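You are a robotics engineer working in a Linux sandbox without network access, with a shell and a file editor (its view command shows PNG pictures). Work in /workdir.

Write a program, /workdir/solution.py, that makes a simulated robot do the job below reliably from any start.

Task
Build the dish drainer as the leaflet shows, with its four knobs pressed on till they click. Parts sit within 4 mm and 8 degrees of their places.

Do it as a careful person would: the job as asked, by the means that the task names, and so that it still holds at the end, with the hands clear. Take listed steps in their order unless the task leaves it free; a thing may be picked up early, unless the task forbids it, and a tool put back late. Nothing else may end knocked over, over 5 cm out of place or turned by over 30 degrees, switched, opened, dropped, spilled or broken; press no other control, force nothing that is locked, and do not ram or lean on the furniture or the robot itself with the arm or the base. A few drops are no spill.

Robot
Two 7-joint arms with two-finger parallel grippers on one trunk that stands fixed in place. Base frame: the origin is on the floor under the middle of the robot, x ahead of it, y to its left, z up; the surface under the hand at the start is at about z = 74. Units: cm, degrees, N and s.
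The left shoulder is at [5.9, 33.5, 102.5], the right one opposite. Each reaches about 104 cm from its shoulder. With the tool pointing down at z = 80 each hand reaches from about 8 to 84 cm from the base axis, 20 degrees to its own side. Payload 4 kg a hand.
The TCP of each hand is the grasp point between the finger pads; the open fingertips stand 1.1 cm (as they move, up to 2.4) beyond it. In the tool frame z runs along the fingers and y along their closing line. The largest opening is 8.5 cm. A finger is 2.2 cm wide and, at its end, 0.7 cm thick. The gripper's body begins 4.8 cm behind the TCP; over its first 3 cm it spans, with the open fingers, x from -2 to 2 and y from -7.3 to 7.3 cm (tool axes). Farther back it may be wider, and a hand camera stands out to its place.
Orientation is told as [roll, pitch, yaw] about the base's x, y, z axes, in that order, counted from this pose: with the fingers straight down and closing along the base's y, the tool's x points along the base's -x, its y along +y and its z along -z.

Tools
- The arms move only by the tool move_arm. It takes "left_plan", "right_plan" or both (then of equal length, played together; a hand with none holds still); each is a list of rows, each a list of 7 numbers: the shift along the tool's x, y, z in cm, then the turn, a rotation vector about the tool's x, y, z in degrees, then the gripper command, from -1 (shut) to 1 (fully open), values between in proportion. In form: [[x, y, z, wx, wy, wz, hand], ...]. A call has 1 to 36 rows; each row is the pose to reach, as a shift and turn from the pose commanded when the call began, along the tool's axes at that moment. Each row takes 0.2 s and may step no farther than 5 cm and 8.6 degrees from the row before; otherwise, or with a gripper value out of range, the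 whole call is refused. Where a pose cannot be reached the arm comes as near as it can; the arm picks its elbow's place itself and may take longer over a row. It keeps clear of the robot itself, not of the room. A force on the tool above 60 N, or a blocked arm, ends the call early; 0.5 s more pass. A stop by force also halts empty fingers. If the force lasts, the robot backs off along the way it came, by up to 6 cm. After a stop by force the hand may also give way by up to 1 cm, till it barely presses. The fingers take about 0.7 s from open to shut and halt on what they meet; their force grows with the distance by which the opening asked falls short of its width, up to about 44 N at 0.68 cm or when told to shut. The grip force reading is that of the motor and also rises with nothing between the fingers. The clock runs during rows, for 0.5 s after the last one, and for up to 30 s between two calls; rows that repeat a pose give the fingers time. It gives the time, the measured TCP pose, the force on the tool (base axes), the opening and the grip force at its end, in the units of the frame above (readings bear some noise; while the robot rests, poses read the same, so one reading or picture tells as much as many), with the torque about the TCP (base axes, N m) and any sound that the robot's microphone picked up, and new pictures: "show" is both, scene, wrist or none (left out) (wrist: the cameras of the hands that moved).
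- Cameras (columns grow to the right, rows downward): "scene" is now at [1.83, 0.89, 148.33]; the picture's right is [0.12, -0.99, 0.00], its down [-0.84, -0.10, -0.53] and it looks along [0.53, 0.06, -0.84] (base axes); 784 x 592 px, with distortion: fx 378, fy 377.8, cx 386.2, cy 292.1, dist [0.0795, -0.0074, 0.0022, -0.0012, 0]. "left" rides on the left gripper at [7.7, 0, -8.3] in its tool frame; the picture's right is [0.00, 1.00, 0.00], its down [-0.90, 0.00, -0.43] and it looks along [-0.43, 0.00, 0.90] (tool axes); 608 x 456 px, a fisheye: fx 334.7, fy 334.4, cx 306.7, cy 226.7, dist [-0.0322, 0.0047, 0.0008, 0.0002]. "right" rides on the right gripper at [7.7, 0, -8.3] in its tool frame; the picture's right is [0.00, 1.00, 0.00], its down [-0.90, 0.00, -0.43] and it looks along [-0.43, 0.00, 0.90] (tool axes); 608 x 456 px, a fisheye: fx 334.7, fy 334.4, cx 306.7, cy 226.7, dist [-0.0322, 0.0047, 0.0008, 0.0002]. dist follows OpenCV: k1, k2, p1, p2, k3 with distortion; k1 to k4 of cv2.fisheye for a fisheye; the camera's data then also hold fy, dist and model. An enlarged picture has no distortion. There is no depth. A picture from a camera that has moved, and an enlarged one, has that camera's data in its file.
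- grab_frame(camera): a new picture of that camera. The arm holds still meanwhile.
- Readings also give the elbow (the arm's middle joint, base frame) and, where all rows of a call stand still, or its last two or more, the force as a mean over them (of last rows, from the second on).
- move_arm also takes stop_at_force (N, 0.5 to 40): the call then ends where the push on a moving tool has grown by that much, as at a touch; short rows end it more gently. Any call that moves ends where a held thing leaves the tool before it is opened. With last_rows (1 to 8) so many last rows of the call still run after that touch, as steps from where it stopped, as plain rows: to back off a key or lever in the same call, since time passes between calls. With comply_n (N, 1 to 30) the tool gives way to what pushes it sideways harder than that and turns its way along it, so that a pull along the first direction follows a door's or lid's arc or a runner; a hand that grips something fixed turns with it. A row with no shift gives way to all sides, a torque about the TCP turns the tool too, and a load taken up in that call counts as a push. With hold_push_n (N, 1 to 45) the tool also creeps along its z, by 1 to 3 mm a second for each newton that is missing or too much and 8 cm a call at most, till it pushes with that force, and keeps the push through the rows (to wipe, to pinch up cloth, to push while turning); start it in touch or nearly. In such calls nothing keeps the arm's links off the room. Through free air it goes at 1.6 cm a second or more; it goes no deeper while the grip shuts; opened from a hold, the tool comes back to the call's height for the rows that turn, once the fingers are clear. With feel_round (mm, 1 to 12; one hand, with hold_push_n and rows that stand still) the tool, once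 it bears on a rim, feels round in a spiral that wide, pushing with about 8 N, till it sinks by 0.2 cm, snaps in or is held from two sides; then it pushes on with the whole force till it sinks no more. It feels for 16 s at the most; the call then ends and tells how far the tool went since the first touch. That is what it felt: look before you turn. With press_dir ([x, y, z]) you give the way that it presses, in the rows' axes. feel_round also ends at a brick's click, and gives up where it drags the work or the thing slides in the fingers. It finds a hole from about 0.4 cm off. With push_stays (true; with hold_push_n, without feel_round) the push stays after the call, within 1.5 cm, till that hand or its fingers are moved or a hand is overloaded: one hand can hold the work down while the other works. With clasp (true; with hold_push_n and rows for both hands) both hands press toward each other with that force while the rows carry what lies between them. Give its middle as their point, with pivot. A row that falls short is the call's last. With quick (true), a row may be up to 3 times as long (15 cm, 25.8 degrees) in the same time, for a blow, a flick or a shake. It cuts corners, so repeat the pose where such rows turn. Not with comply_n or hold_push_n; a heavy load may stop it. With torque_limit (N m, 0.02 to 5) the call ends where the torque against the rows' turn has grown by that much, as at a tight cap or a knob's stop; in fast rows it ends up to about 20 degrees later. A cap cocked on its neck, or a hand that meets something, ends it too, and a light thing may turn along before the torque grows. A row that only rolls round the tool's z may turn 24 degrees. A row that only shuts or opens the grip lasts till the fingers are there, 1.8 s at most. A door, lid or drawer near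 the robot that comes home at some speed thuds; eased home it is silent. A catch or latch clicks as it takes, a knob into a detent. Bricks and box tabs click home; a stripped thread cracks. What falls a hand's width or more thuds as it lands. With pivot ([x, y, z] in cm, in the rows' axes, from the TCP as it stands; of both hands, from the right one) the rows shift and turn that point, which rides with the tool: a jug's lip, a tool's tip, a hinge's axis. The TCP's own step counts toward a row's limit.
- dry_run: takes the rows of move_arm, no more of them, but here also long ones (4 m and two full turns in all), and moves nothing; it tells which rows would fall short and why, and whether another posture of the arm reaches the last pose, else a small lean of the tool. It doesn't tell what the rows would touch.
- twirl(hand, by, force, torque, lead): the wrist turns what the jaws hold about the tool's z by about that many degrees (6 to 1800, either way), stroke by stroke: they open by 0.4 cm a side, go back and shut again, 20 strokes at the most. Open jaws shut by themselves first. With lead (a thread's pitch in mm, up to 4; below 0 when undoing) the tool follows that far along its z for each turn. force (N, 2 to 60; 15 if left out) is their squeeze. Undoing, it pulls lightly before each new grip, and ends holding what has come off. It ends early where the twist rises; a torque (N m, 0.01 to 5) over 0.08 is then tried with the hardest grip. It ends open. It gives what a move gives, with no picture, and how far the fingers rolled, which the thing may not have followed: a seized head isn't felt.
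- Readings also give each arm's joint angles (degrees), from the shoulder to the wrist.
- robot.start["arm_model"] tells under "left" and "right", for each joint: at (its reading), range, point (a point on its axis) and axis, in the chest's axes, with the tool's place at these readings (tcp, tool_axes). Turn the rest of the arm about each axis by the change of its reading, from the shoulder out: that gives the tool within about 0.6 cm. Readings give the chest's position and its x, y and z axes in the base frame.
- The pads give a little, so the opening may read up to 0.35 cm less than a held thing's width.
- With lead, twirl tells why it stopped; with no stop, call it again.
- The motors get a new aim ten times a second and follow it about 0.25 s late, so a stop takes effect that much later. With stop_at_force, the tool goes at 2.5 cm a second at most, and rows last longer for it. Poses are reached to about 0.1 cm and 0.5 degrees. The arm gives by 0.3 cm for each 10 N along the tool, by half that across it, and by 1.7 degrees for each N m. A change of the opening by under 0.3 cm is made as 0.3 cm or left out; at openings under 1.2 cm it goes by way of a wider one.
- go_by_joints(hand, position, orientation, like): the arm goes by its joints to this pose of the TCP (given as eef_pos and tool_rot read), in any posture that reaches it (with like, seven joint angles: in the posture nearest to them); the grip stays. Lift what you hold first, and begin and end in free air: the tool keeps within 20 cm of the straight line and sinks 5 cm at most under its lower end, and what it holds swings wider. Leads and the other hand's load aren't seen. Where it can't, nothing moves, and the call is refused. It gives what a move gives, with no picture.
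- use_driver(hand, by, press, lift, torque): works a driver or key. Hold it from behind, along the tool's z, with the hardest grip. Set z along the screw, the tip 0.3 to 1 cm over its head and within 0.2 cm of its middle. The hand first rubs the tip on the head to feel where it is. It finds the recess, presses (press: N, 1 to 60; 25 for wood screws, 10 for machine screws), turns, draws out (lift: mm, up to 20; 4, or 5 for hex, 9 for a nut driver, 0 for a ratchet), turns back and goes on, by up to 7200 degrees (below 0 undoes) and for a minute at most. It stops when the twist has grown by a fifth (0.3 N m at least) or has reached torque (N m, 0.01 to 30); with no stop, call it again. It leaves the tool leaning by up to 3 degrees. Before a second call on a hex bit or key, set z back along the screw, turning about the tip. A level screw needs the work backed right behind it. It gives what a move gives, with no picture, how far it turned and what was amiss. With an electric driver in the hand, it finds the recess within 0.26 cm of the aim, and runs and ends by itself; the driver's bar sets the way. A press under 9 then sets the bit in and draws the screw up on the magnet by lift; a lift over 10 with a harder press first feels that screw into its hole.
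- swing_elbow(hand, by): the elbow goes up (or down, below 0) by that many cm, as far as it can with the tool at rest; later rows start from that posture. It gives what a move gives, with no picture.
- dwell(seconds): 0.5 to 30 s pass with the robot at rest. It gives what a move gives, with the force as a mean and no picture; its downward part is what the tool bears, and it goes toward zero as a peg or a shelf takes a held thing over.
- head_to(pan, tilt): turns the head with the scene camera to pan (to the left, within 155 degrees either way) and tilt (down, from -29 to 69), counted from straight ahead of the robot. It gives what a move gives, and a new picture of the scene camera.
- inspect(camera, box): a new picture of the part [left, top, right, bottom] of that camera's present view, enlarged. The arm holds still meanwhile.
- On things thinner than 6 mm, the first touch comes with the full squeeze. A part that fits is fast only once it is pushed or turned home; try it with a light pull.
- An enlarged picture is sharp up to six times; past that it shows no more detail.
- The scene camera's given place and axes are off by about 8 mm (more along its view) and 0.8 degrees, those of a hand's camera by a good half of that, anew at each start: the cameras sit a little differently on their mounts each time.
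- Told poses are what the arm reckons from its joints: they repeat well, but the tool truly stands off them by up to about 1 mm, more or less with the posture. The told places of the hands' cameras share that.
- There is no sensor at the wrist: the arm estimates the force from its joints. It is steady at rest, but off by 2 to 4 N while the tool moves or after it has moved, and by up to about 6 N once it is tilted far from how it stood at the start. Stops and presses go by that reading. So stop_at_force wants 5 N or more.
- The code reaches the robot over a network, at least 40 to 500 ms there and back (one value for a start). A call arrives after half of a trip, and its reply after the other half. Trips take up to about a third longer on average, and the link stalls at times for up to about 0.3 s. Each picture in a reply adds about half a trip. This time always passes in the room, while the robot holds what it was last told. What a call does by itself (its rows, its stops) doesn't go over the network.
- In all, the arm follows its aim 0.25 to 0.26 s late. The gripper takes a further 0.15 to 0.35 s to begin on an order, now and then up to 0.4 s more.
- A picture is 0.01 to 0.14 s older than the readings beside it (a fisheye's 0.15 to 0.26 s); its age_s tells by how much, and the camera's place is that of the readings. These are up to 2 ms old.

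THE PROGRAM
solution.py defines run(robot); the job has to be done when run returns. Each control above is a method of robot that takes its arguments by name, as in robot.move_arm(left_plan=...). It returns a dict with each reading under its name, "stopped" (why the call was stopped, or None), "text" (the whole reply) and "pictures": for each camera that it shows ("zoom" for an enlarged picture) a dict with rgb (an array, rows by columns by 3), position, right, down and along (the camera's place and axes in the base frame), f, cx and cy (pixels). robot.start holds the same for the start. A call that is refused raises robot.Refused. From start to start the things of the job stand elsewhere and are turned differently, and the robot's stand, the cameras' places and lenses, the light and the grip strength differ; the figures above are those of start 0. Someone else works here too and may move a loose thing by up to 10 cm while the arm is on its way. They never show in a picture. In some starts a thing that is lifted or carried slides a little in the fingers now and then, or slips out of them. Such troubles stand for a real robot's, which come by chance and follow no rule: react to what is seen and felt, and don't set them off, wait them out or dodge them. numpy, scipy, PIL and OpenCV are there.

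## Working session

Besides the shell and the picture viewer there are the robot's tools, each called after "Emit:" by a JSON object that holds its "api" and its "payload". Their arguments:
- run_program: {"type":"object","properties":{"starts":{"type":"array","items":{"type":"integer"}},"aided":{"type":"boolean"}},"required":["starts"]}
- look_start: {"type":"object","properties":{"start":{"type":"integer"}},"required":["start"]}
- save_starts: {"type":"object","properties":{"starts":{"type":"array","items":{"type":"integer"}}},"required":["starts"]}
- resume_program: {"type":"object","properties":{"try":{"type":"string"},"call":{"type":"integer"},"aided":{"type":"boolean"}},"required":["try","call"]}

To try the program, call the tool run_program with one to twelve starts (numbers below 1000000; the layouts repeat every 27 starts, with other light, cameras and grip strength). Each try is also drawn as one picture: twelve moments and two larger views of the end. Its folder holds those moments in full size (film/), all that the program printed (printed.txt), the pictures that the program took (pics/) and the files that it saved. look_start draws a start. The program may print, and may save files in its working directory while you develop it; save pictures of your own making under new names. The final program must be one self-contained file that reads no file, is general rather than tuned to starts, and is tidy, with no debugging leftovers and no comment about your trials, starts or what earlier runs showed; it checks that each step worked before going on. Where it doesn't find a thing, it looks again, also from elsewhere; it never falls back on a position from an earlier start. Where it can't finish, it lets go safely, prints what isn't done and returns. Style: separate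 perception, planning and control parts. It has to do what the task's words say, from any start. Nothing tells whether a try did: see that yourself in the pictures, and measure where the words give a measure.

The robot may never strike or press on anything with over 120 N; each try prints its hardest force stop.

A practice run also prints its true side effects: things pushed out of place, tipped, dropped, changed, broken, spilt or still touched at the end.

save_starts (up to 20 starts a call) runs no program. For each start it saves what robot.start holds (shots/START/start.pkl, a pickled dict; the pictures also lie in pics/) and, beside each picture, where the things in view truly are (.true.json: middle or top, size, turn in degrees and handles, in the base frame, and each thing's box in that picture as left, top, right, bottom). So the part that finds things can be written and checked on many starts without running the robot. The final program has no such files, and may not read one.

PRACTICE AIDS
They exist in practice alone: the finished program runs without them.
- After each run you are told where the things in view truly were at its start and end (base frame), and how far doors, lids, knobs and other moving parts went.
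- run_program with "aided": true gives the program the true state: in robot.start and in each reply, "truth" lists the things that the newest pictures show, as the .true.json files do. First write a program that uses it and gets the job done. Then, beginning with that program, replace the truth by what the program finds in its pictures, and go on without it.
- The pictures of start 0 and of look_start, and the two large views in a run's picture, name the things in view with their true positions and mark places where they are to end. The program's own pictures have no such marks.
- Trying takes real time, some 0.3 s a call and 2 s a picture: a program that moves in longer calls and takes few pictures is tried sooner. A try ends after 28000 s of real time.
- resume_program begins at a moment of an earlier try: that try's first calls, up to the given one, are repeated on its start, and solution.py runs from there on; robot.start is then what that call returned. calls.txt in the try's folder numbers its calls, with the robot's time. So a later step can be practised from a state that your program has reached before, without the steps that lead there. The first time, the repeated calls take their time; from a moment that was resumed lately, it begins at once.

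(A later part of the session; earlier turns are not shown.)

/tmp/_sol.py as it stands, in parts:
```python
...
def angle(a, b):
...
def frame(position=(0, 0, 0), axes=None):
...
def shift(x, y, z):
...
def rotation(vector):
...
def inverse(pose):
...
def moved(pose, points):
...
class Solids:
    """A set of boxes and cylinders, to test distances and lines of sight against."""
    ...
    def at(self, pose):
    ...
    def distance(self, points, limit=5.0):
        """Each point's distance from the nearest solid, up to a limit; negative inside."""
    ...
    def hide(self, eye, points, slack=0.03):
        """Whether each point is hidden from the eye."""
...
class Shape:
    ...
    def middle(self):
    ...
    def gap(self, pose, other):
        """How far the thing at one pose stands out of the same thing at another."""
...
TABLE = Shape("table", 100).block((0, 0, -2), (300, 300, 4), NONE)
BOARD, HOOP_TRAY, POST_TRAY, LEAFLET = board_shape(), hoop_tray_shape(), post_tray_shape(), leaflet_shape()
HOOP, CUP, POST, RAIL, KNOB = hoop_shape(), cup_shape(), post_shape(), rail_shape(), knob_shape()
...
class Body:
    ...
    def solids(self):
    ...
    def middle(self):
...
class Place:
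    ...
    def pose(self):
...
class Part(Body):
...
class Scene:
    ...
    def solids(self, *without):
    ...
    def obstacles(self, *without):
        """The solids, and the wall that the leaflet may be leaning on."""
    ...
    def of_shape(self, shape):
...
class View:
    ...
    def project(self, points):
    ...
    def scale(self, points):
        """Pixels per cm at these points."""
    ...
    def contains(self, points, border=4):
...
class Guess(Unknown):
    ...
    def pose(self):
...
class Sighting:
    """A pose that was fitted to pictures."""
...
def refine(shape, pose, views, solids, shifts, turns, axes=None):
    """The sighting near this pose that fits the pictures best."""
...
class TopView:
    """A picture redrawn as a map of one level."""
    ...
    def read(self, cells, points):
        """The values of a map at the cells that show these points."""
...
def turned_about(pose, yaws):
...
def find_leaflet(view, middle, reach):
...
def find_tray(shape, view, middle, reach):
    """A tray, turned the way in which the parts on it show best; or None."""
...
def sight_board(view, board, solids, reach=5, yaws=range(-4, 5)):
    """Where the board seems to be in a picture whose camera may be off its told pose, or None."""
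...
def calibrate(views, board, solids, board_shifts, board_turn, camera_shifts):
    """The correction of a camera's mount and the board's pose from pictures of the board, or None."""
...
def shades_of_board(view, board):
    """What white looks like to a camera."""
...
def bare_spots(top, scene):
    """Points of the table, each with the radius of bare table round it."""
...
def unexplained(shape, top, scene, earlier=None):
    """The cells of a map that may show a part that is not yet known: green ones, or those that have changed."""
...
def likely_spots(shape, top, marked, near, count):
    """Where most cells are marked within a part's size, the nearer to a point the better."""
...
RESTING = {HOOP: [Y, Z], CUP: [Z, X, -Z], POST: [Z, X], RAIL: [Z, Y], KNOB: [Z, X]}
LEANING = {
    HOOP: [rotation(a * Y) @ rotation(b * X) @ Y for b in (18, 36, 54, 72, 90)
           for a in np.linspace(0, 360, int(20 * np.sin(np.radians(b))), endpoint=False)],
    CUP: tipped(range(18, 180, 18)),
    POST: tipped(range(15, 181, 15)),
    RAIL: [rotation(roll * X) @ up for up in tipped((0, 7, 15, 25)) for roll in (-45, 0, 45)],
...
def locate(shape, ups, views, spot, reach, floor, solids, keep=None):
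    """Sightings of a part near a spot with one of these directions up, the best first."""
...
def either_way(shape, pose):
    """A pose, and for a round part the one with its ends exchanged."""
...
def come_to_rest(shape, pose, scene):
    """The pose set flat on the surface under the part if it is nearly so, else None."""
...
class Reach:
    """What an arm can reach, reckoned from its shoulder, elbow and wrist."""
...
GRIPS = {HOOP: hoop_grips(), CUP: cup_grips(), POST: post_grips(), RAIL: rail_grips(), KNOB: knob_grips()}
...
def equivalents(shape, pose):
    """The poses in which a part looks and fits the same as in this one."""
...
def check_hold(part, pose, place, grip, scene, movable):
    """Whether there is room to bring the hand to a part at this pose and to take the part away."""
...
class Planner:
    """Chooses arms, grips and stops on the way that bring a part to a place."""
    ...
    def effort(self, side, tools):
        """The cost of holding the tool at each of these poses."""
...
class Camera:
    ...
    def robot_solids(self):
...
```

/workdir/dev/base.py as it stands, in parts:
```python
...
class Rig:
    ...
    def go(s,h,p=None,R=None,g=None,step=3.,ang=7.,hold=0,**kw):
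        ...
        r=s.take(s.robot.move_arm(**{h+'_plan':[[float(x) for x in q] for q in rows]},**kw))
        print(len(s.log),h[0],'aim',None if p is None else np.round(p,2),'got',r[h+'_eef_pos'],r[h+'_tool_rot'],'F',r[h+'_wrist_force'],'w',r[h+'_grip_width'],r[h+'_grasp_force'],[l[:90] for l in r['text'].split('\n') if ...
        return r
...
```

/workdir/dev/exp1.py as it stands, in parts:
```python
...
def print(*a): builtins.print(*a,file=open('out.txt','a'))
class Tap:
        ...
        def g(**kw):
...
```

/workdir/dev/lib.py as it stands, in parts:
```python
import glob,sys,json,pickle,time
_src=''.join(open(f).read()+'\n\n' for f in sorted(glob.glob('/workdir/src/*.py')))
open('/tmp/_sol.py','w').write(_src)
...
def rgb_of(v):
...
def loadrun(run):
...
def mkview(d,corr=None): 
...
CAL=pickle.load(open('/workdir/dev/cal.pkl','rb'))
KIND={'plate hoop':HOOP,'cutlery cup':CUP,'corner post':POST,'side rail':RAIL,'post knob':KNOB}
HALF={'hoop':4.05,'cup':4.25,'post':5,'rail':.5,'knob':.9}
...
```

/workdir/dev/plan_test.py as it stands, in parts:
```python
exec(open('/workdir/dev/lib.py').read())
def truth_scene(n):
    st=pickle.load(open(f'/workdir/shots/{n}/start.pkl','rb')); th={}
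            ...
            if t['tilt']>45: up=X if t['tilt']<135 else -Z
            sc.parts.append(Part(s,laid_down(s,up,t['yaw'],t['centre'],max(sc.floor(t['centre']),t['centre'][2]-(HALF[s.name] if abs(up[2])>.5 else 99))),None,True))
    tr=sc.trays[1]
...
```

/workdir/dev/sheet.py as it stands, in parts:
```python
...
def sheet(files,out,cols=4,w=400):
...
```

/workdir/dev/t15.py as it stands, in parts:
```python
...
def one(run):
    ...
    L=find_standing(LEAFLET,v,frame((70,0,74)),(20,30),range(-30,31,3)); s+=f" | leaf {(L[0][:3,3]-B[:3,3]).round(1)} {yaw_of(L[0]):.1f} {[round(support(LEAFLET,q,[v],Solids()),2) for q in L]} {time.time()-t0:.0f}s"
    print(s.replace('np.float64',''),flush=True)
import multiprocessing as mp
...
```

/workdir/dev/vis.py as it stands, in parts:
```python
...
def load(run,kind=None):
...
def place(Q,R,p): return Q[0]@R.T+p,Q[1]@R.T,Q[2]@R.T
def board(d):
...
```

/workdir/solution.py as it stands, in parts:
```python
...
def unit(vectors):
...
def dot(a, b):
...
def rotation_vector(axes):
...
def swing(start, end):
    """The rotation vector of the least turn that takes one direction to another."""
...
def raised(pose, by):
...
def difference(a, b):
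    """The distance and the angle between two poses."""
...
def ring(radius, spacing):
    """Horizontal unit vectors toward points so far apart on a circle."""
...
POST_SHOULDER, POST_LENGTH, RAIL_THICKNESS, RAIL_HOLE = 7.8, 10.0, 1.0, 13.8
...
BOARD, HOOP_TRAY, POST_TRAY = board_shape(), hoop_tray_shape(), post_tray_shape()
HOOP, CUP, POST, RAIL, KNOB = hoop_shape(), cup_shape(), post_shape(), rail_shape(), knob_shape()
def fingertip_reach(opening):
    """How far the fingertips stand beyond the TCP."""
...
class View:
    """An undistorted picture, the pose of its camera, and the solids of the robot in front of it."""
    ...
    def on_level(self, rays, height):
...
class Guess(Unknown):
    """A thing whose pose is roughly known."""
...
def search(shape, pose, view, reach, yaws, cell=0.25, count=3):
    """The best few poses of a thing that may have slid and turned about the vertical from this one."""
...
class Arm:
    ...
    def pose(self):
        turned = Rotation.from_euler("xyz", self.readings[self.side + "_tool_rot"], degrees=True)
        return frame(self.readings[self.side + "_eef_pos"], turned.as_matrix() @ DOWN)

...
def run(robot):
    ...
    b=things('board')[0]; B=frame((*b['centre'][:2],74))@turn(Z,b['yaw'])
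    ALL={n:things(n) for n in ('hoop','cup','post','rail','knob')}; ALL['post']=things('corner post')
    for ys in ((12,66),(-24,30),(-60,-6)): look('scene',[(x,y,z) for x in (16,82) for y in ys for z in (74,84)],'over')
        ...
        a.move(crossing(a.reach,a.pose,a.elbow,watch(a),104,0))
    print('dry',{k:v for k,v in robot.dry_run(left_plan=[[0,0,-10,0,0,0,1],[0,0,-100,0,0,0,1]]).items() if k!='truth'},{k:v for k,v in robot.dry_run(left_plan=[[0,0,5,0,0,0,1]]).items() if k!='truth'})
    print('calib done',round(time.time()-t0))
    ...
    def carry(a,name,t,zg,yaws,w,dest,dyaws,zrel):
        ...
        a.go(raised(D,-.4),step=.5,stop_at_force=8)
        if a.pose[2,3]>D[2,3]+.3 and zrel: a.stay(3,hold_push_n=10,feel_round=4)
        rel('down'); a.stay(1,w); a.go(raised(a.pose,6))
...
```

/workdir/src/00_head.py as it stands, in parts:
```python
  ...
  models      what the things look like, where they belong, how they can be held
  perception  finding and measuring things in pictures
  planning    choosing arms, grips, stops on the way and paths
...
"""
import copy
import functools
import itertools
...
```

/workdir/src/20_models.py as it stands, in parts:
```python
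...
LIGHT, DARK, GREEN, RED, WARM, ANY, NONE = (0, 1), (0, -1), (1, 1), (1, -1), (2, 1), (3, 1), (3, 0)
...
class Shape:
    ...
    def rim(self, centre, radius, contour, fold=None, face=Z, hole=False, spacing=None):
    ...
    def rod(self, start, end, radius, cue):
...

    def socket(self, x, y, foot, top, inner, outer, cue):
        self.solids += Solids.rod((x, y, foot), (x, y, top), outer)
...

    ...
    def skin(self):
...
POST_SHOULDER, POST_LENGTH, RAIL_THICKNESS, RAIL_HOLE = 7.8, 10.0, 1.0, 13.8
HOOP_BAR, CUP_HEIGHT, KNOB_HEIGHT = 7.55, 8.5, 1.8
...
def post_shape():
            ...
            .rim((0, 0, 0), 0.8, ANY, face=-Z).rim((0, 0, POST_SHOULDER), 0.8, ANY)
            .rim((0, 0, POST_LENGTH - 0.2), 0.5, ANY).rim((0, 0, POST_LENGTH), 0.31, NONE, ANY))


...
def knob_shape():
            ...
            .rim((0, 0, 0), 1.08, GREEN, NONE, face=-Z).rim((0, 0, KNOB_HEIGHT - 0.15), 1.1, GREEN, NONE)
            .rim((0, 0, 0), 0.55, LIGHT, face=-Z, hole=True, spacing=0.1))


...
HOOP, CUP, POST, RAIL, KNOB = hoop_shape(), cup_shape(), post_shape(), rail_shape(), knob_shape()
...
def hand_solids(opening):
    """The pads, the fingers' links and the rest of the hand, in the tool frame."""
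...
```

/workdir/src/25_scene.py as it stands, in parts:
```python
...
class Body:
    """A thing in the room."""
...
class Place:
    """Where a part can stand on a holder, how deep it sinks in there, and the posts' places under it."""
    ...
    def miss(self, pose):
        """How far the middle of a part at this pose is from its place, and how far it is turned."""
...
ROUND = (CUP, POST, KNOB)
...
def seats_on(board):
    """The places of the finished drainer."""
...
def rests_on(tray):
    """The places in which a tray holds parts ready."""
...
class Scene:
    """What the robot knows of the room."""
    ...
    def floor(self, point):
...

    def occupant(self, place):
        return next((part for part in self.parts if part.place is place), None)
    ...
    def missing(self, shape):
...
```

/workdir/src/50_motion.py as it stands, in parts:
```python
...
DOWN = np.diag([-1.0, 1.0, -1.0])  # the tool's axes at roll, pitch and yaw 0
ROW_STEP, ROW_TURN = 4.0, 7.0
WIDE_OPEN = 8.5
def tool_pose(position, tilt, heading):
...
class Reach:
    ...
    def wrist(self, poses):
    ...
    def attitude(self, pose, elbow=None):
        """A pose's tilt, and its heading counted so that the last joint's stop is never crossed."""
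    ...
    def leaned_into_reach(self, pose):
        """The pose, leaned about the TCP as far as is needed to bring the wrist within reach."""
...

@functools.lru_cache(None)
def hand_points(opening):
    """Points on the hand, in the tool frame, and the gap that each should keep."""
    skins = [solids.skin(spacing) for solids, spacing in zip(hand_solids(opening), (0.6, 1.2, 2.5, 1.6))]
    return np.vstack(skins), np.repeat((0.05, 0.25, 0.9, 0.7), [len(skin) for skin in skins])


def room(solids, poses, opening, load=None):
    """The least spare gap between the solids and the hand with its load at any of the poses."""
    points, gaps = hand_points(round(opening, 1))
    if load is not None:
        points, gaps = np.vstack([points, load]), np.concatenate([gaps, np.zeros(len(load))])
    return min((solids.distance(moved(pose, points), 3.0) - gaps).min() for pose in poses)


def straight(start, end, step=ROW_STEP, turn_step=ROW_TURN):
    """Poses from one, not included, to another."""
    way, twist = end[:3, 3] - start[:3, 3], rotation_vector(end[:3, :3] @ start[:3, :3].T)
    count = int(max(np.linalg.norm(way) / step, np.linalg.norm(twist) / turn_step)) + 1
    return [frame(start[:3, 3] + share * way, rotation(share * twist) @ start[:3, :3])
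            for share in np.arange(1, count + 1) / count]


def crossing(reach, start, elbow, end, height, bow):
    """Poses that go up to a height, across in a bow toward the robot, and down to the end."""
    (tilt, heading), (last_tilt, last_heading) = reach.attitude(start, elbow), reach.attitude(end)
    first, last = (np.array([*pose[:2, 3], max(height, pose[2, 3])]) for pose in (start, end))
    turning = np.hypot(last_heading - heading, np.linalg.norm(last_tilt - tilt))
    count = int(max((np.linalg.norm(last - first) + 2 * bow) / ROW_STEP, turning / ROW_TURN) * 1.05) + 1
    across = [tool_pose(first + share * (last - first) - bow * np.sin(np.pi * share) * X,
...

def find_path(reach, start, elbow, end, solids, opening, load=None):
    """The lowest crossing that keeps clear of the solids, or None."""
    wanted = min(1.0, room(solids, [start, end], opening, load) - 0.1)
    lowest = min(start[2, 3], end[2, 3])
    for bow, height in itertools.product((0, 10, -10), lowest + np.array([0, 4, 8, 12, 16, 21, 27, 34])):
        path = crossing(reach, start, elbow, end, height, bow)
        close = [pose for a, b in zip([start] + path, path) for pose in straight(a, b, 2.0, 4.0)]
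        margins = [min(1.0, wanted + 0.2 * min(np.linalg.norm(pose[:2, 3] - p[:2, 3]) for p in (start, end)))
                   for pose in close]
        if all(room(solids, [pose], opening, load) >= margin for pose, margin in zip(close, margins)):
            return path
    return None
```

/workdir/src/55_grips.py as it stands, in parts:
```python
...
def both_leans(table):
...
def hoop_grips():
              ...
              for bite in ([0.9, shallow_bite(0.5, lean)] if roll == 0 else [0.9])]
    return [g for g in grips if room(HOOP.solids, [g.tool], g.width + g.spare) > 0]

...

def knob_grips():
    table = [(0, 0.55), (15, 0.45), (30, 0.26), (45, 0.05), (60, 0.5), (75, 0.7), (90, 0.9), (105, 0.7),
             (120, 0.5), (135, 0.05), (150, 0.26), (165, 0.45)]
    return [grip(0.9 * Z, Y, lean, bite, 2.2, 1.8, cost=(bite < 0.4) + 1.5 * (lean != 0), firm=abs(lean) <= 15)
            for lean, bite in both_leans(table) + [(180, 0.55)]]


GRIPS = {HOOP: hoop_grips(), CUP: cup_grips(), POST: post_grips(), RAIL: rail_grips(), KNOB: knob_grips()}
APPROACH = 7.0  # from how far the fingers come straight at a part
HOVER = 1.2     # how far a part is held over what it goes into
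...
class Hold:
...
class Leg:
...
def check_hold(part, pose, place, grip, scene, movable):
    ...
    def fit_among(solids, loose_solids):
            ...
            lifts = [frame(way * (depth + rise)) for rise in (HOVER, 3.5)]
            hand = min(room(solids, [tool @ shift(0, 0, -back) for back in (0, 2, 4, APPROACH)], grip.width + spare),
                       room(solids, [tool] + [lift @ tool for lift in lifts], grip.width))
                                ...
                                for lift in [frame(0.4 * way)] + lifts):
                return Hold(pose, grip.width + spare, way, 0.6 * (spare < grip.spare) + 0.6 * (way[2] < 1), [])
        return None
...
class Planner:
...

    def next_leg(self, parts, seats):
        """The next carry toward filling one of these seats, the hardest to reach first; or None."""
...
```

```bash
cd /workdir; export OMP_NUM_THREADS=1; python - <<'E'
s=open('/workdir/src/50_motion.py').read()
a=s.index('@functools.lru_cache(None)\ndef hand_points'); b=s.index('def straight(')
s=s[:a]+'''@functools.lru_cache(None)
def hand_points(opening):
    """Points on the hand in the tool frame, the gap that each should keep, and balls that enclose them."""
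    skins = [solids.skin(spacing) for solids, spacing in zip(hand_solids(opening), (0.6, 1.0, 2.0, 1.4))]
    points, gaps = np.vstack(skins), np.repeat((0.04, 0.25, 0.9, 0.7), [len(skin) for skin in skins])
    ball = np.unique(points // (5, 4, 3), axis=0, return_inverse=True)[1].ravel()
    centres = np.array([points[ball == i].mean(0) for i in range(ball.max() + 1)])
    radii = np.zeros(len(centres))
    np.maximum.at(radii, ball, np.linalg.norm(points - centres[ball], axis=1) + gaps)
    return points, gaps, ball, centres, radii


def room(solids, pose, opening, load=None, enough=1.0):
    """The least spare gap between the solids and the hand with its load, as far as it is below enough."""
    points, gaps, ball, centres, radii = hand_points(round(opening, 1))
    close = (solids.distance(moved(pose, centres), 6.0) - radii < enough)[ball]
    spare = [enough]
    if close.any():
        spare.append((solids.distance(moved(pose, points[close]), enough + 1) - gaps[close]).min())
    if load is not None:
        spare.append(solids.distance(moved(pose, load), enough).min())
    return min(spare)


def has_room(solids, poses, opening, spare=0.0):
    return all(room(solids, pose, opening, enough=spare) >= spare for pose in poses)


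'''+s[b:]
s=s.replace("wanted = min(1.0, room(solids, [start, end], opening, load) - 0.1)","wanted = min(room(solids, pose, opening, load) for pose in (start, end)) - 0.1")
s=s.replace("room(solids, [pose], opening, load) >= margin","room(solids, pose, opening, load) >= margin")
open('/workdir/src/50_motion.py','w').write(s)
s=open('/workdir/src/55_grips.py').read()
s=s.replace("room(HOOP.solids, [g.tool], g.width + g.spare) > 0","has_room(HOOP.solids, [g.tool], g.width + g.spare)")
old=s[s.index("            hand = min(room"):s.index("                return Hold(")]
s=s.replace(old,'''            if (has_room(solids, [tool @ shift(0, 0, -back) for back in (0, 2, 4, APPROACH)], grip.width + spare)
                    and has_room(solids, [tool] + [lift @ tool for lift in lifts], grip.width)
                    and all(loose_solids.distance(moved(lift @ pose, part.shape.skin)).min() > -0.2
                            for lift in [frame(0.4 * way)] + lifts)):
''')
old=s[s.index("def knob_grips"):s.index("GRIPS = ")]
s=s.replace(old,'''def knob_grips():
    table = [(0, 0.55), (15, 0.45), (35, 0.2), (45, 0.05), (60, 0.5), (75, 0.7), (90, 0.9), (105, 0.7),
             (120, 0.5), (135, 0.05), (145, 0.2), (165, 0.45)]
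    grips = [grip(0.9 * Z, Y, lean, bite, 2.2, 1.8, (bite < 0.4) + (bite < 0.1) + 1.5 * (lean != 0), abs(lean) <= 15)
             for lean, bite in both_leans(table) + [(180, 0.55)]]
    return grips + [grip(0.9 * Z, Y, 0, 0.6, 1.8, 1.8, 2.0, False, rotation(roll * X)) for roll in (90, -90)]


''')
open('/workdir/src/55_grips.py','w').write(s)
s=open('/workdir/src/20_models.py').read()
s=s.replace('''    def socket(self''','''    def chamfer(self, top, radius):
        """The flat face at the chamfered top of a rod."""
        self.solids += Solids.rod((0, 0, top - 0.2), (0, 0, top), radius)
        return self

    def socket(self''')
s=s.replace(".rim((0, 0, POST_LENGTH), 0.31, NONE, ANY))","\n            .chamfer(POST_LENGTH, 0.31).rim((0, 0, POST_LENGTH), 0.31, NONE, ANY))")
s=s.replace("hole=True, spacing=0.1))","hole=True, spacing=0.1).chamfer(KNOB_HEIGHT, 0.95))")
open('/workdir/src/20_models.py','w').write(s)
E
timeout 550 python dev/plan_test.py
```

```text
{'hoop': 146, 'cup': 13, 'post': 23, 'rail': 62, 'knob': 26}
1 16 3s STUCK ['[30.03 -8.83 75.08] yaw -36.0 tilt 90.0']
2 17 0s 
3 17 0s 
4 17 0s 
5 17 0s rR15/15(2.0)
6 17 1s rL30/30(2.7) kR15/15(2.2) kR15/15(2.2)
7 17 2s kL15/15(2.2)
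0 18 12s cL45/45(3.9) kR0/0(2.3) kR0/0~(17.9) kL55/35~(11.0) STUCK ['[ 37.67 -19.82  75.08] yaw 79.0 tilt 90.0']
9 17 2s kR15/15(2.1)
10 18 1s cL0/0~(9.8) cL45/45(4.2) kL0/0(2.0)
11 17 0s 
12 17 0s 
8 19 22s kL35/55~(21.7) kR55/35~(10.8)
14 17 0s 
13 19 20s kL35/55~(21.3) kR55/35~(11.0)
16 17 0s 
17 18 3s rR15/15(2.0) kR45/45~(12.6)
18 19 14s kL0/15~(17.3) kL55/35~(10.7)
19 17 0s 
20 17 0s 
21 16 2s STUCK ['[ 66.82 -13.43  75.08] yaw 169.0 tilt 90.0']
22 17 2s kR15/15(2.1)
23 17 0s kL15/15(2.5)
24 17 0s 
25 19 17s kL0/0~(17.5) kL55/35~(10.6)
26 17 0s 
15 21 80s kR0/0~(17.2) kL55/35~(10.6) kR35/55~(22.0) kL55/35~(11.2)
```

```bash
cd /workdir; export OMP_NUM_THREADS=1; cat > dev/t18.py <<'E'
__name__='x'
exec(open('/workdir/dev/plan_test.py').read())
for n,x in ((0,37.5),(1,29.3),(21,66)):
  st,sc=truth_scene(n); pl=Planner(sc,{s:Reach(st,s) for s in ('left','right')})
  k=min([p for p in sc.of_shape(KNOB) if abs(p.pose[2,2])<.5],key=lambda p:abs(p.middle[0]-x)); print(n,k.middle,k.pose[:3,2],'board',moved(inverse(sc.board.pose),k.middle),'tray',moved(inverse(sc.trays[1].pose),k.middle), sc.solids(k,sc.table).distance(k.skin).min())
  sc.parts=[k]+[Part(s.shape,s.pose,s) for s in sc.seats if s.shape is not KNOB]
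  R=[]
  for i,g in enumerate(GRIPS[KNOB]):
    for e in equivalents(KNOB,k.pose):
        T=e@g.tool
        if angle(T[:3,2],-Z)<64: R.append((round(room(sc.obstacles(k),T,g.width+.9),2),i,round(angle(T[:3,2],-Z)),[round(sc.obstacles(k).distance(moved(T,s.skin(.6))).min(),2) for s in hand_solids(g.width+.9)]))
  for r in sorted(R,reverse=True)[:3]: print('  ',str(r).replace('np.float64',''))
E
python dev/t18.py 2>&1 | cut -c1-190
```

```text
0 [ 37.5   -20.7    75.079] [-0.191 -0.982  0.   ] board [ 31.092 -16.425   1.079] tray [-17.4     1.4     1.079] 0.3692298625550485
   ((-0.06), 25, 30, [(-0.02), (0.47), (5.0), (4.47)])
   ((-0.06), 25, 15, [(0.01), (0.19), (5.0), (5.0)])
   ((-0.06), 24, 30, [(-0.02), (0.47), (5.0), (5.0)])
1 [29.3   -8.3   75.079] [-0.809  0.588  0.   ] board [ 17.3   -12.1     1.079] tray [-10.6    13.8     1.079] 0.1481741172898623
   ((-0.24), 6, 45, [(-0.12), (-0.01), (3.97), (3.84)])
   ((-0.24), 5, 45, [(-0.12), (-0.01), (3.97), (1.38)])
   ((-0.35), 4, 55, [(-0.23), (-0.06), (3.29), (4.47)])
21 [ 67.7   -13.6    75.079] [ 0.982 -0.191  0.   ] board [18.803 11.031  1.079] tray [12.8   13.5    1.079] 0.047851211861527077
   ((-0.35), 25, 30, [(-0.23), (-0.23), (4.53), (3.27)])
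   ((-0.35), 24, 30, [(-0.23), (-0.23), (4.53), (2.57)])
   ((-0.46), 25, 15, [(-0.2), (-0.21), (2.03), (5.0)])
```

```bash
cd /workdir; rm -f dev/o.png; cat > dev/t19.py <<'E'
exec(open('/workdir/dev/lib.py').read())
ims=[]
for run,pts in (('012_start54',[(37.5,-20.7),(57.6,-36.9)]),('012_start55',[(29.3,-8.3)]),('012_start48',[(66,-13.4)]),('011_start42',[(57,-27),(38.9,-11.9)])):
    run='/workdir/runs/'+run; D=loadrun(run); corr=CAL[run][0]
    for p in pts:
        p=np.array([*p,75.]); V=[mkview(d,corr) for d in D[:17]]; V=[v for v in V if v.contains(p,25) and not v.robot_solids.hide(v.eye,p[None])[0]]
        v=max(V,key=lambda v:v.scale(p)); c=v.project(p); r=4*v.scale(p)
        ims.append(cv2.resize(cv2.getRectSubPix(np.clip(rgb_of(v)*1.4,0,255).astype(np.uint8),(int(2*r),)*2,tuple(map(float,c))),(300,300),interpolation=cv2.INTER_CUBIC))
sheet(ims,'dev/o.png',6,220)
E
python dev/t19.py
```

```text
(no output)
```

View /workdir/dev/o.png

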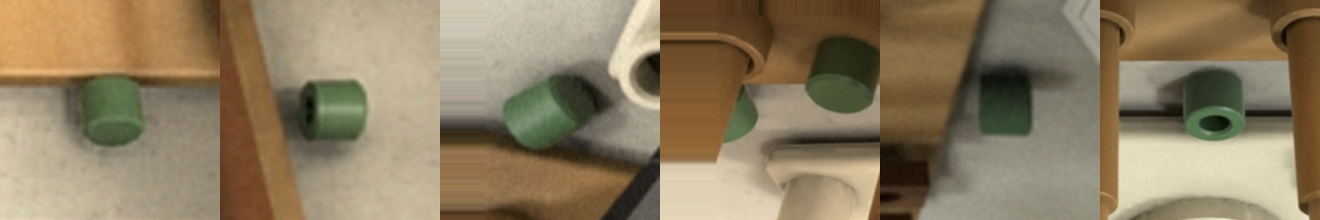

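```bash
cd /workdir; export OMP_NUM_THREADS=1; sed -i "s/laid_down(s,up,t\['yaw'\],/laid_down(s,up,t['yaw']+FL,/; s/^def truth_scene/import os; FL=int(os.environ.get('FL',90))\ndef truth_scene/" dev/plan_test.py
python - <<'E'
s=open('/workdir/src/55_grips.py').read()
old=s[s.index("    return grips + [grip(0.9 * Z"):s.index("GRIPS = ")]
s=s.replace(old,'''    grips += [grip(0.9 * Z, Y, lean, -0.35, 2.2, 1.8, 5.0, False) for lean in (0, 180)]
    return grips + [grip(0.9 * Z, Y, 0, bite, 1.8, 1.8, cost, False, rotation(90 * X))
                    for bite, cost in ((0.6, 2.0), (0.15, 3.0), (-0.25, 4.0), (-0.58, 7.0))]


''')
s=s.replace('''    grips += [grip(0.9 * Z, Y, lean, -0.35, 2.2, 1.8, 5.0, False) for lean in (0, 180)]
    return grips + [grip(0.9 * Z, Y, 0, bite, 1.8, 1.8, cost, False, rotation(90 * X))
                    for bite, cost in ((0.6, 2.0), (0.15, 3.0), (-0.25, 4.0), (-0.58, 7.0))]
''','''    grips += [grip(0.9 * Z, Y, lean, -0.35, 2.2, 1.8, 5.0, False) for lean in (0, 180)]
    return grips + [grip(0.9 * Z, Y, 0, bite, 1.8, 1.8, cost, False, rotation(roll * X)) for roll in (90, -90)
                    for bite, cost in ((0.6, 2.0), (0.15, 3.0), (-0.25, 4.0), (-0.58, 7.0))]
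''')
open('/workdir/src/55_grips.py','w').write(s)
E
timeout 280 python dev/plan_test.py 0 1 10 15 17 18 21 25; FL=-90 timeout 280 python dev/plan_test.py 0 1 10 15 17 18 21 25
```

```text
{'hoop': 146, 'cup': 13, 'post': 23, 'rail': 62, 'knob': 34}
0 20 18s cL47/45(4.1) kR0/0(2.3) kR55/35~(11.2) kL30/30~(18.3) kR55/35~(10.8)
10 17 0s cL45/45(4.4) kL0/0(2.0)
1 19 20s kR45/0~(24.1) kL55/35~(10.7)
17 18 3s rR15/15(2.0) kR55/35~(11.1)
18 18 9s kR55/35~(11.2)
21 16 3s STUCK ['[ 67.53 -14.48  75.08] yaw -101.0 tilt 90.0']
25 18 13s kR45/45~(11.7)
15 21 84s kR0/0~(16.6) kL55/35~(10.6) kR35/55~(22.0) kL55/35~(11.2)
{'hoop': 146, 'cup': 13, 'post': 23, 'rail': 62, 'knob': 34}
1 19 20s kR45/0~(24.1) kR55/35~(10.7)
10 17 0s cL45/45(4.7) kL0/0(2.0)
0 20 23s cL0/0~(8.8) cL45/45(3.8) kR0/0(2.3) kL55/35~(11.5) kR45/45~(13.2)
17 18 4s rR15/15(2.0) kR55/35~(11.6)
18 18 5s kR55/35~(10.7)
21 16 3s STUCK ['[ 67.87 -12.72  75.08] yaw 79.0 tilt 90.0']
25 18 15s kR45/45~(11.8)
15 21 80s kR0/0~(16.7) kR55/35~(10.6) kR35/55~(22.0) kL55/35~(11.2)
```

```bash
cd /workdir; export OMP_NUM_THREADS=1; python - <<'E'
s=open('/workdir/src/55_grips.py').read()
s=s.replace('''    grips += [grip(0.9 * Z, Y, lean, -0.35, 2.2, 1.8, 5.0, False) for lean in (0, 180)]
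''','''    grips += [grip(0.9 * Z, Y, lean, -0.35, 2.2, 1.8, 5.0, False) for lean in (0, 180)]
    grips += [grip(height * Z, Y, lean, 0.6, 2.2, 1.8, 3.0, False) for lean in (90, -90) for height in (0, 1.8)]
''')
open('/workdir/src/55_grips.py','w').write(s)
E
timeout 280 python dev/plan_test.py 1 21; FL=-90 timeout 280 python dev/plan_test.py 1 21; python - <<'E'
import pickle
L=pickle.load(open('/workdir/runs/012_start44/log.pkl','rb'))
print([k for k in L[30][3]], L[30][1])
for n,name,kw,r in L:
    if name=='inspect': print(list(r)); break
for n,name,kw,r in L:
    if name=='dry_run': print(list(r),r['text'][:600])
import glob
for f in glob.glob('/workdir/runs/00[5-9]*/printed.txt'):
    for l in open(f):
        if 'snap' in l: print(f[14:24],l[:300].strip())
E
```

```text
{'hoop': 146, 'cup': 13, 'post': 23, 'rail': 62, 'knob': 38}
21 16 3s STUCK ['[ 67.53 -14.48  75.08] yaw -101.0 tilt 90.0']
1 19 20s kR45/0~(24.1) kL55/35~(10.7)
{'hoop': 146, 'cup': 13, 'post': 23, 'rail': 62, 'knob': 38}
21 16 4s STUCK ['[ 67.87 -12.72  75.08] yaw 79.0 tilt 90.0']
1 19 19s kR45/0~(24.1) kR55/35~(10.7)
['stopped', 'text', '1.35 times; it has an f, cx and cy of its own', 'truth'] inspect
['stopped', 'text', '1.88 times; it has an f, cx and cy of its own', 'truth']
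['stopped', 'text', 'left hand would fall short', 'truth'] left hand would fall short: row 2 (row 2: joint 6 at its end (1 is at the shoulder); short by 84.5 cm and 0.0 degrees; no clear posture reaches the last pose from here)
['stopped', 'text', 'every row is in reach', 'truth'] every row is in reach
009_start0 115 r aim None got [63.97, -4.13, 87.1] [0.5, -1.2, -2.0] F [-1.2, -1.2, 29.9] w 2.21 43.7 ['heard: snap']
```

```bash
cd /workdir; export OMP_NUM_THREADS=1; cat > dev/t18.py <<'E'
__name__='x'
exec(open('/workdir/dev/plan_test.py').read())
for n,x in ((21,66),):
  st,sc=truth_scene(n); pl=Planner(sc,{s:Reach(st,s) for s in ('left','right')})
  k=min([p for p in sc.of_shape(KNOB) if abs(p.pose[2,2])<.5],key=lambda p:abs(p.middle[0]-x)); print(n,k.middle,k.pose[:3,2],'board',moved(inverse(sc.board.pose),k.middle),'tray',moved(inverse(sc.trays[1].pose),k.middle), sc.solids(k,sc.table).distance(k.skin).min(),[p.middle for p in sc.of_shape(KNOB)])
  for stage in (list(sc.parts),[k]+[Part(s.shape,s.pose,s) for s in sc.seats if s.shape is not KNOB],[k]):
    sc.parts=stage; R=[]
    for i,g in enumerate(GRIPS[KNOB]):
      for e in equivalents(KNOB,k.pose):
        T=e@g.tool
        if angle(T[:3,2],-Z)<64: R.append((round(room(sc.obstacles(k),T,g.width+.9),2),i,round(angle(T[:3,2],-Z)),[round(sc.obstacles(k).distance(moved(T,s.skin(.6))).min(),2) for s in hand_solids(g.width+.9)],[round(pl.effort(s,T[None])[0],1) for s in ('left','right')],bool(check_hold(k,e,None,g,sc,()))))
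    for r in sorted(R,reverse=True)[:4]: print('  ',str(r).replace('np.float64',''))
    print()
E
python dev/t18.py 2>&1 | cut -c1-290
```

```text
21 [ 67.7   -13.6    75.079] [0.191 0.982 0.   ] board [18.803 11.031  1.079] tray [12.8   13.5    1.079] 0.16067861545987583 [array([ 67.7  , -13.6  ,  75.079]), array([ 62. , -16.9,  76.1]), array([ 58.2, -24.5,  76.1]), array([ 45.9, -24.5,  76.1])]
   ((0.34), 27, 0, [(0.54), (0.59), (1.5), (5.0)], [(inf), (0.0)], True)
   ((0.16), 33, 15, [(0.2), (0.63), (2.25), (4.45)], [(inf), (inf)], True)
   ((0.02), 29, 0, [(0.54), (0.59), (1.5), (0.72)], [(inf), (0.2)], True)
   ((-0.09), 29, 15, [(-0.05), (0.45), (2.47), (1.88)], [(inf), (inf)], False)

   ((0.16), 33, 15, [(0.2), (0.71), (2.27), (3.38)], [(inf), (inf)], True)
   ((-0.09), 29, 15, [(-0.05), (0.24), (1.0), (5.0)], [(inf), (inf)], False)
   ((-0.09), 27, 15, [(-0.05), (0.24), (1.0), (3.44)], [(inf), (inf)], False)
   ((-0.16), 32, 15, [(-0.12), (0.4), (1.96), (3.14)], [(inf), (inf)], False)

   ((0.46), 37, 0, [(0.5), (1.04), (5.0), (2.19)], [(inf), (0.0)], True)
   ((0.46), 33, 0, [(0.5), (1.04), (5.0), (5.0)], [(inf), (0.3)], True)
   ((0.34), 29, 0, [(0.54), (0.59), (5.0), (5.0)], [(inf), (0.2)], True)
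   ((0.34), 27, 0, [(0.54), (0.59), (5.0), (5.0)], [(inf), (0.0)], True)
```

```bash
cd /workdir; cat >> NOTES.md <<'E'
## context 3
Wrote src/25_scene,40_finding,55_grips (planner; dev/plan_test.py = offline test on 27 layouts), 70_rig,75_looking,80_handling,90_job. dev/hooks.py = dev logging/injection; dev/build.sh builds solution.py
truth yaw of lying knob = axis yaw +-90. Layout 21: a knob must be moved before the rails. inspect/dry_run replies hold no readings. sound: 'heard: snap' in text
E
python - <<'E'
s=open('/workdir/src/50_motion.py').read()
a=s.index('def find_path(')
s=s[:a]+'''def find_path(reach, start, elbow, end, solids, opening, load=None):
    """The lowest crossing that keeps clear of the solids, or None."""
    least = min(room(solids, pose, opening, load) for pose in (start, end)) - 0.1

    def is_clear(pose):
        aside = min(np.linalg.norm(pose[:2, 3] - p[:2, 3]) for p in (start, end))
        return room(solids, pose, opening, load) >= min(1.0, least + 0.2 * aside)

    for backs, bow, rise in itertools.product(((0, 0), (0, 8), (8, 0), (8, 8)), (0, 10, -10),
                                              (0, 2, 4, 7, 10, 14, 19, 26, 34)):
        first, last = (pose @ shift(0, 0, -back) for pose, back in zip((start, end), backs))
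        path = (straight(start, first) + crossing(reach, first, elbow, last, min(start[2, 3], end[2, 3]) + rise, bow)
                + straight(last, end))
        if all(is_clear(pose) for a, b in zip([start] + path, path) for pose in straight(a, b, 1.5, 3.0)):
            return path
    return None
'''
open('/workdir/src/50_motion.py','w').write(s)

s=open('/workdir/src/55_grips.py').read()
s=s.replace('''    def next_leg(self, parts, seats):''','''    def aside(self, part, away_from, distance):
        """The first carry that takes a part to a free rest, or to a flat place well away from some points."""
        places = [place for place in self.stops(part) if place in self.scene.rests or (
            not place.depth and np.linalg.norm((away_from - place.pose[:3, 3])[:, :2], axis=1).min() > distance)]
        return self.first_leg(part, places) if places else None

    def hemmed_in(self, part):
        """Whether the hands could not take this part once the drainer's frame stands."""
        later = copy.copy(self.scene)
        later.parts = later.of_shape(KNOB) + [Part(s.shape, s.pose, s) for s in later.seats if s.shape is not KNOB]
        return Planner(later, self.reaches).aside(part, part.skin, 0) is None

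    def blockers(self, part):
        """The fewest parts that have to give way before this one can be taken."""
        scene = self.scene
        pinned = [pin for other in scene.parts if other.place for pin in other.place.pins]
        movable = [other for other in scene.parts if other is not part and not other.clicked
                   and other.place not in pinned and np.linalg.norm(other.middle - part.middle) < 30]
        leg = self.first_leg(part, self.stops(part), movable=movable)
        return leg.pick.blockers if leg else []

    def next_leg(self, parts, seats):''')
s+='''

def tip_of(post):
    return moved(post, POST_LENGTH * Z)


def way_in(shape, seated, depth, posts):
    """The poses through which a part goes down into its place, over the pins of these posts as they lean."""
    if shape is KNOB and posts:
        over = frame(tip_of(posts[0]), seated[:3, :3])
        return [raised(over, 0.5), raised(over, -0.4), raised(seated, -0.3)]
    if not posts:
        return [raised(seated, depth + 0.5), raised(seated, -0.4)]
    near, far = sorted((tip_of(post) for post in posts), key=lambda tip: tip @ seated[:3, 0])

    def spanning(hole_over, near_height, far_height):
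        along = unit(far + far_height * Z - near - near_height * Z)
        middle = (near + near_height * Z + RAIL_HOLE * along, far + far_height * Z - RAIL_HOLE * along)[hole_over]
        return frame(middle, rotation(swing(seated[:3, 0], along)) @ seated[:3, :3])

    return [spanning(0, 0.5, 1.4), spanning(0, -0.55, 0.35), spanning(1, -0.55, 0.35), spanning(1, -0.7, -0.6),
            raised(seated, 0.7), raised(seated, -0.4)]
'''
open('/workdir/src/55_grips.py','w').write(s)
E
cat > src/70_rig.py <<'E'
# ======================================================================================
# Control: arms and cameras
# ======================================================================================

class Mishap(Exception):
    """A step did not go as planned; the job looks again and goes on."""


class Slipped(Mishap):
    """The part is no longer in the hand."""


class Stuck(Exception):
    """The job cannot go on."""


class Arm:
    """One arm with its gripper."""

    def __init__(self, robot, readings, side):
        self.robot, self.readings, self.side = robot, readings, side
        self.reach = Reach(robot.start, side)
        self.opening = WIDE_OPEN
        self.held_width = None
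        self.heard_click = False
        outward = self.reach.outward
        self.parking = tool_pose((42, 48 * outward, 104), -30 * outward * X, -90 * outward)

    @property
    def pose(self):
        turned = Rotation.from_euler("xyz", self.readings[self.side + "_tool_rot"], degrees=True)
        return frame(self.readings[self.side + "_eef_pos"], turned.as_matrix() @ DOWN)

    @property
    def width(self):
        return self.readings[self.side + "_grip_width"]

    @property
    def elbow(self):
        return np.array(self.readings[self.side + "_elbow"])

    def solids(self, with_camera=True):
        pads, links, body, camera = hand_solids(self.width)
        hand = pads + links + body + (camera if with_camera else Solids())
        return (hand.at(self.pose) + Solids.rod(self.reach.wrist(self.pose), self.elbow, 5.5)
                + Solids.rod(self.elbow, self.reach.shoulder, 6.0))

    def is_at(self, pose, distance=0.5, degrees=2.0):
        return all(np.less(difference(self.pose, pose), (distance, degrees)))

    def _rows(self, poses):
        command = float(np.clip(2 * self.opening / WIDE_OPEN - 1, -1, 1))
        steps = inverse(self.pose) @ np.array(poses)
        return [[*map(float, step[:3, 3]), *map(float, rotation_vector(step[:3, :3])), command] for step in steps]

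    def can_follow(self, poses):
        """Whether the arm reaches all of these poses, one after another."""
        try:
            reply = self.robot.dry_run(**{self.side + "_plan": self._rows(poses)})
        except self.robot.Refused:
            return True
        return "fall short" not in reply["text"]

    def move(self, poses, opening=None, **options):
        """Follows poses that lie a row apart, and tells whether it got through them without a stop."""
        self.opening = self.opening if opening is None else opening
        poses = list(poses)
        while poses:
            poses = straight(self.pose, poses[0], 4.5, 8.0) + poses[1:]
            rows = list(itertools.takewhile(lambda row: np.linalg.norm(row[3:6]) < 120, self._rows(poses[:36])))
            reply = self.robot.move_arm(**{self.side + "_plan": rows}, **options)
            self.readings.update(reply)
            self.heard_click |= any(sound in str(reply.get("heard")) for sound in ("snap", "click"))
            if self.held_width and (self.width < self.held_width - 0.3 or "left the tool" in str(reply["stopped"])):
                self.held_width = None
                raise Slipped("the part slipped out of the fingers")
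            if reply["stopped"]:
                return False
            poses = poses[len(rows):]
        return True

    def go(self, *poses, step=ROW_STEP, **options):
        """Goes in straight lines through these poses."""
        corners = [self.pose, *poses]
        return self.move([pose for a, b in zip(corners, corners[1:]) for pose in straight(a, b, step)], **options)

    def set_fingers(self, opening):
        self.held_width = None
        self.move([self.pose], opening)

    def press_down(self, force, rows=3, **options):
        down = [float(c) for c in -Z @ self.pose[:3, :3]]
        self.move([self.pose] * rows, hold_push_n=force, press_dir=down, **options)


class Camera:
    """The head's camera or a hand's, giving enlarged pictures of chosen places."""

    def __init__(self, robot, name, lens, arms):
        self.robot, self.name, self.lens, self.arms = robot, name, lens, arms
        self.arm = arms.get(name)
        self.told_mount = inverse(self._carrier()) @ self._told(lens)
        self.correction, self.white = np.eye(4), np.zeros(3)

    def _carrier(self):
        return self.arm.pose if self.arm else np.eye(4)

    @staticmethod
    def _told(picture):
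        axes = np.array([picture["right"], picture["down"], picture["along"]], float).T
        return frame(picture["position"], Rotation.from_matrix(axes).as_matrix())

    @property
    def mount(self):
        return self.told_mount @ self.correction

    @property
    def size(self):
        return np.array(self.lens["rgb"].shape[1::-1])

    def _pixels(self, points):
        """Where points lie in the plain picture, near enough for choosing a part to enlarge."""
        local = moved(inverse(self._carrier() @ self.mount), points)
        off_axis = np.arctan2(np.linalg.norm(local[:, :2], axis=1), local[:, 2])
        radius = off_axis if self.lens["model"] == "fisheye" else np.tan(np.minimum(off_axis, 1.1))
        radius = radius * (1 + self.lens["dist"][0] * radius ** 2)
        return unit(local[:, :2]) * radius[:, None] * self.lens["f"] + (self.lens["cx"], self.lens["cy"])

    def look(self, points, margin):
        """An enlarged picture of these points with a margin round them."""
        points = np.reshape(points, (-1, 3))
        corners = np.concatenate([points + margin * sign * axis for axis in (X, Y, Z) for sign in (-1, 1)])
        pixels = np.clip(self._pixels(corners), 0, self.size)
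        half = np.minimum(np.maximum(np.ptp(pixels, axis=0), self.size / 6), self.size) / 2
        middle = np.clip((pixels.min(0) + pixels.max(0)) / 2, half, self.size - half)
        box = [int(edge) for edge in (*(middle - half), *(middle + half))]
        picture = self.robot.inspect(camera=self.name, box=box)["pictures"]["zoom"]
        told = frame((self._carrier() @ self.told_mount)[:3, 3], self._told(picture)[:3, :3])
        in_front = sum((arm.solids(arm is not self.arm) for arm in self.arms.values()), Solids())
        return View(picture, told @ self.correction, in_front, self.white)


class Rig:
    """The robot's arms and cameras, moving about in the scene."""

    def __init__(self, robot, scene):
        self.robot, self.scene = robot, scene
        readings = dict(robot.start)
        self.arms = {side: Arm(robot, readings, side) for side in ("left", "right")}
        self.cameras = {side: Camera(robot, side, robot.start["pictures"][side], self.arms) for side in self.arms}

    def open_the_view(self):
        """Takes the hands to the sides, high over the table, and aims the head at it."""
        for arm in self.arms.values():
            arm.move(crossing(arm.reach, arm.pose, arm.elbow, arm.parking, arm.parking[2, 3], 0))
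        lens = self.robot.head_to(pan=0, tilt=58)["pictures"]["scene"]
        self.cameras["scene"] = Camera(self.robot, "scene", lens, self.arms)

    def travel(self, arm, pose, opening=None, part=None, solids=None):
        """Moves a hand, with the part that it holds, clear of everything to a pose."""
        load = part and moved(inverse(arm.pose), part.skin)
        path = find_path(arm.reach, arm.pose, arm.elbow, pose, solids or self.scene.obstacles(part),
                         max(arm.width, opening or 0), load)
        if path is None:
            raise Mishap("there is no free path for the hand")
        if not arm.move(path, opening) or not arm.is_at(pose):
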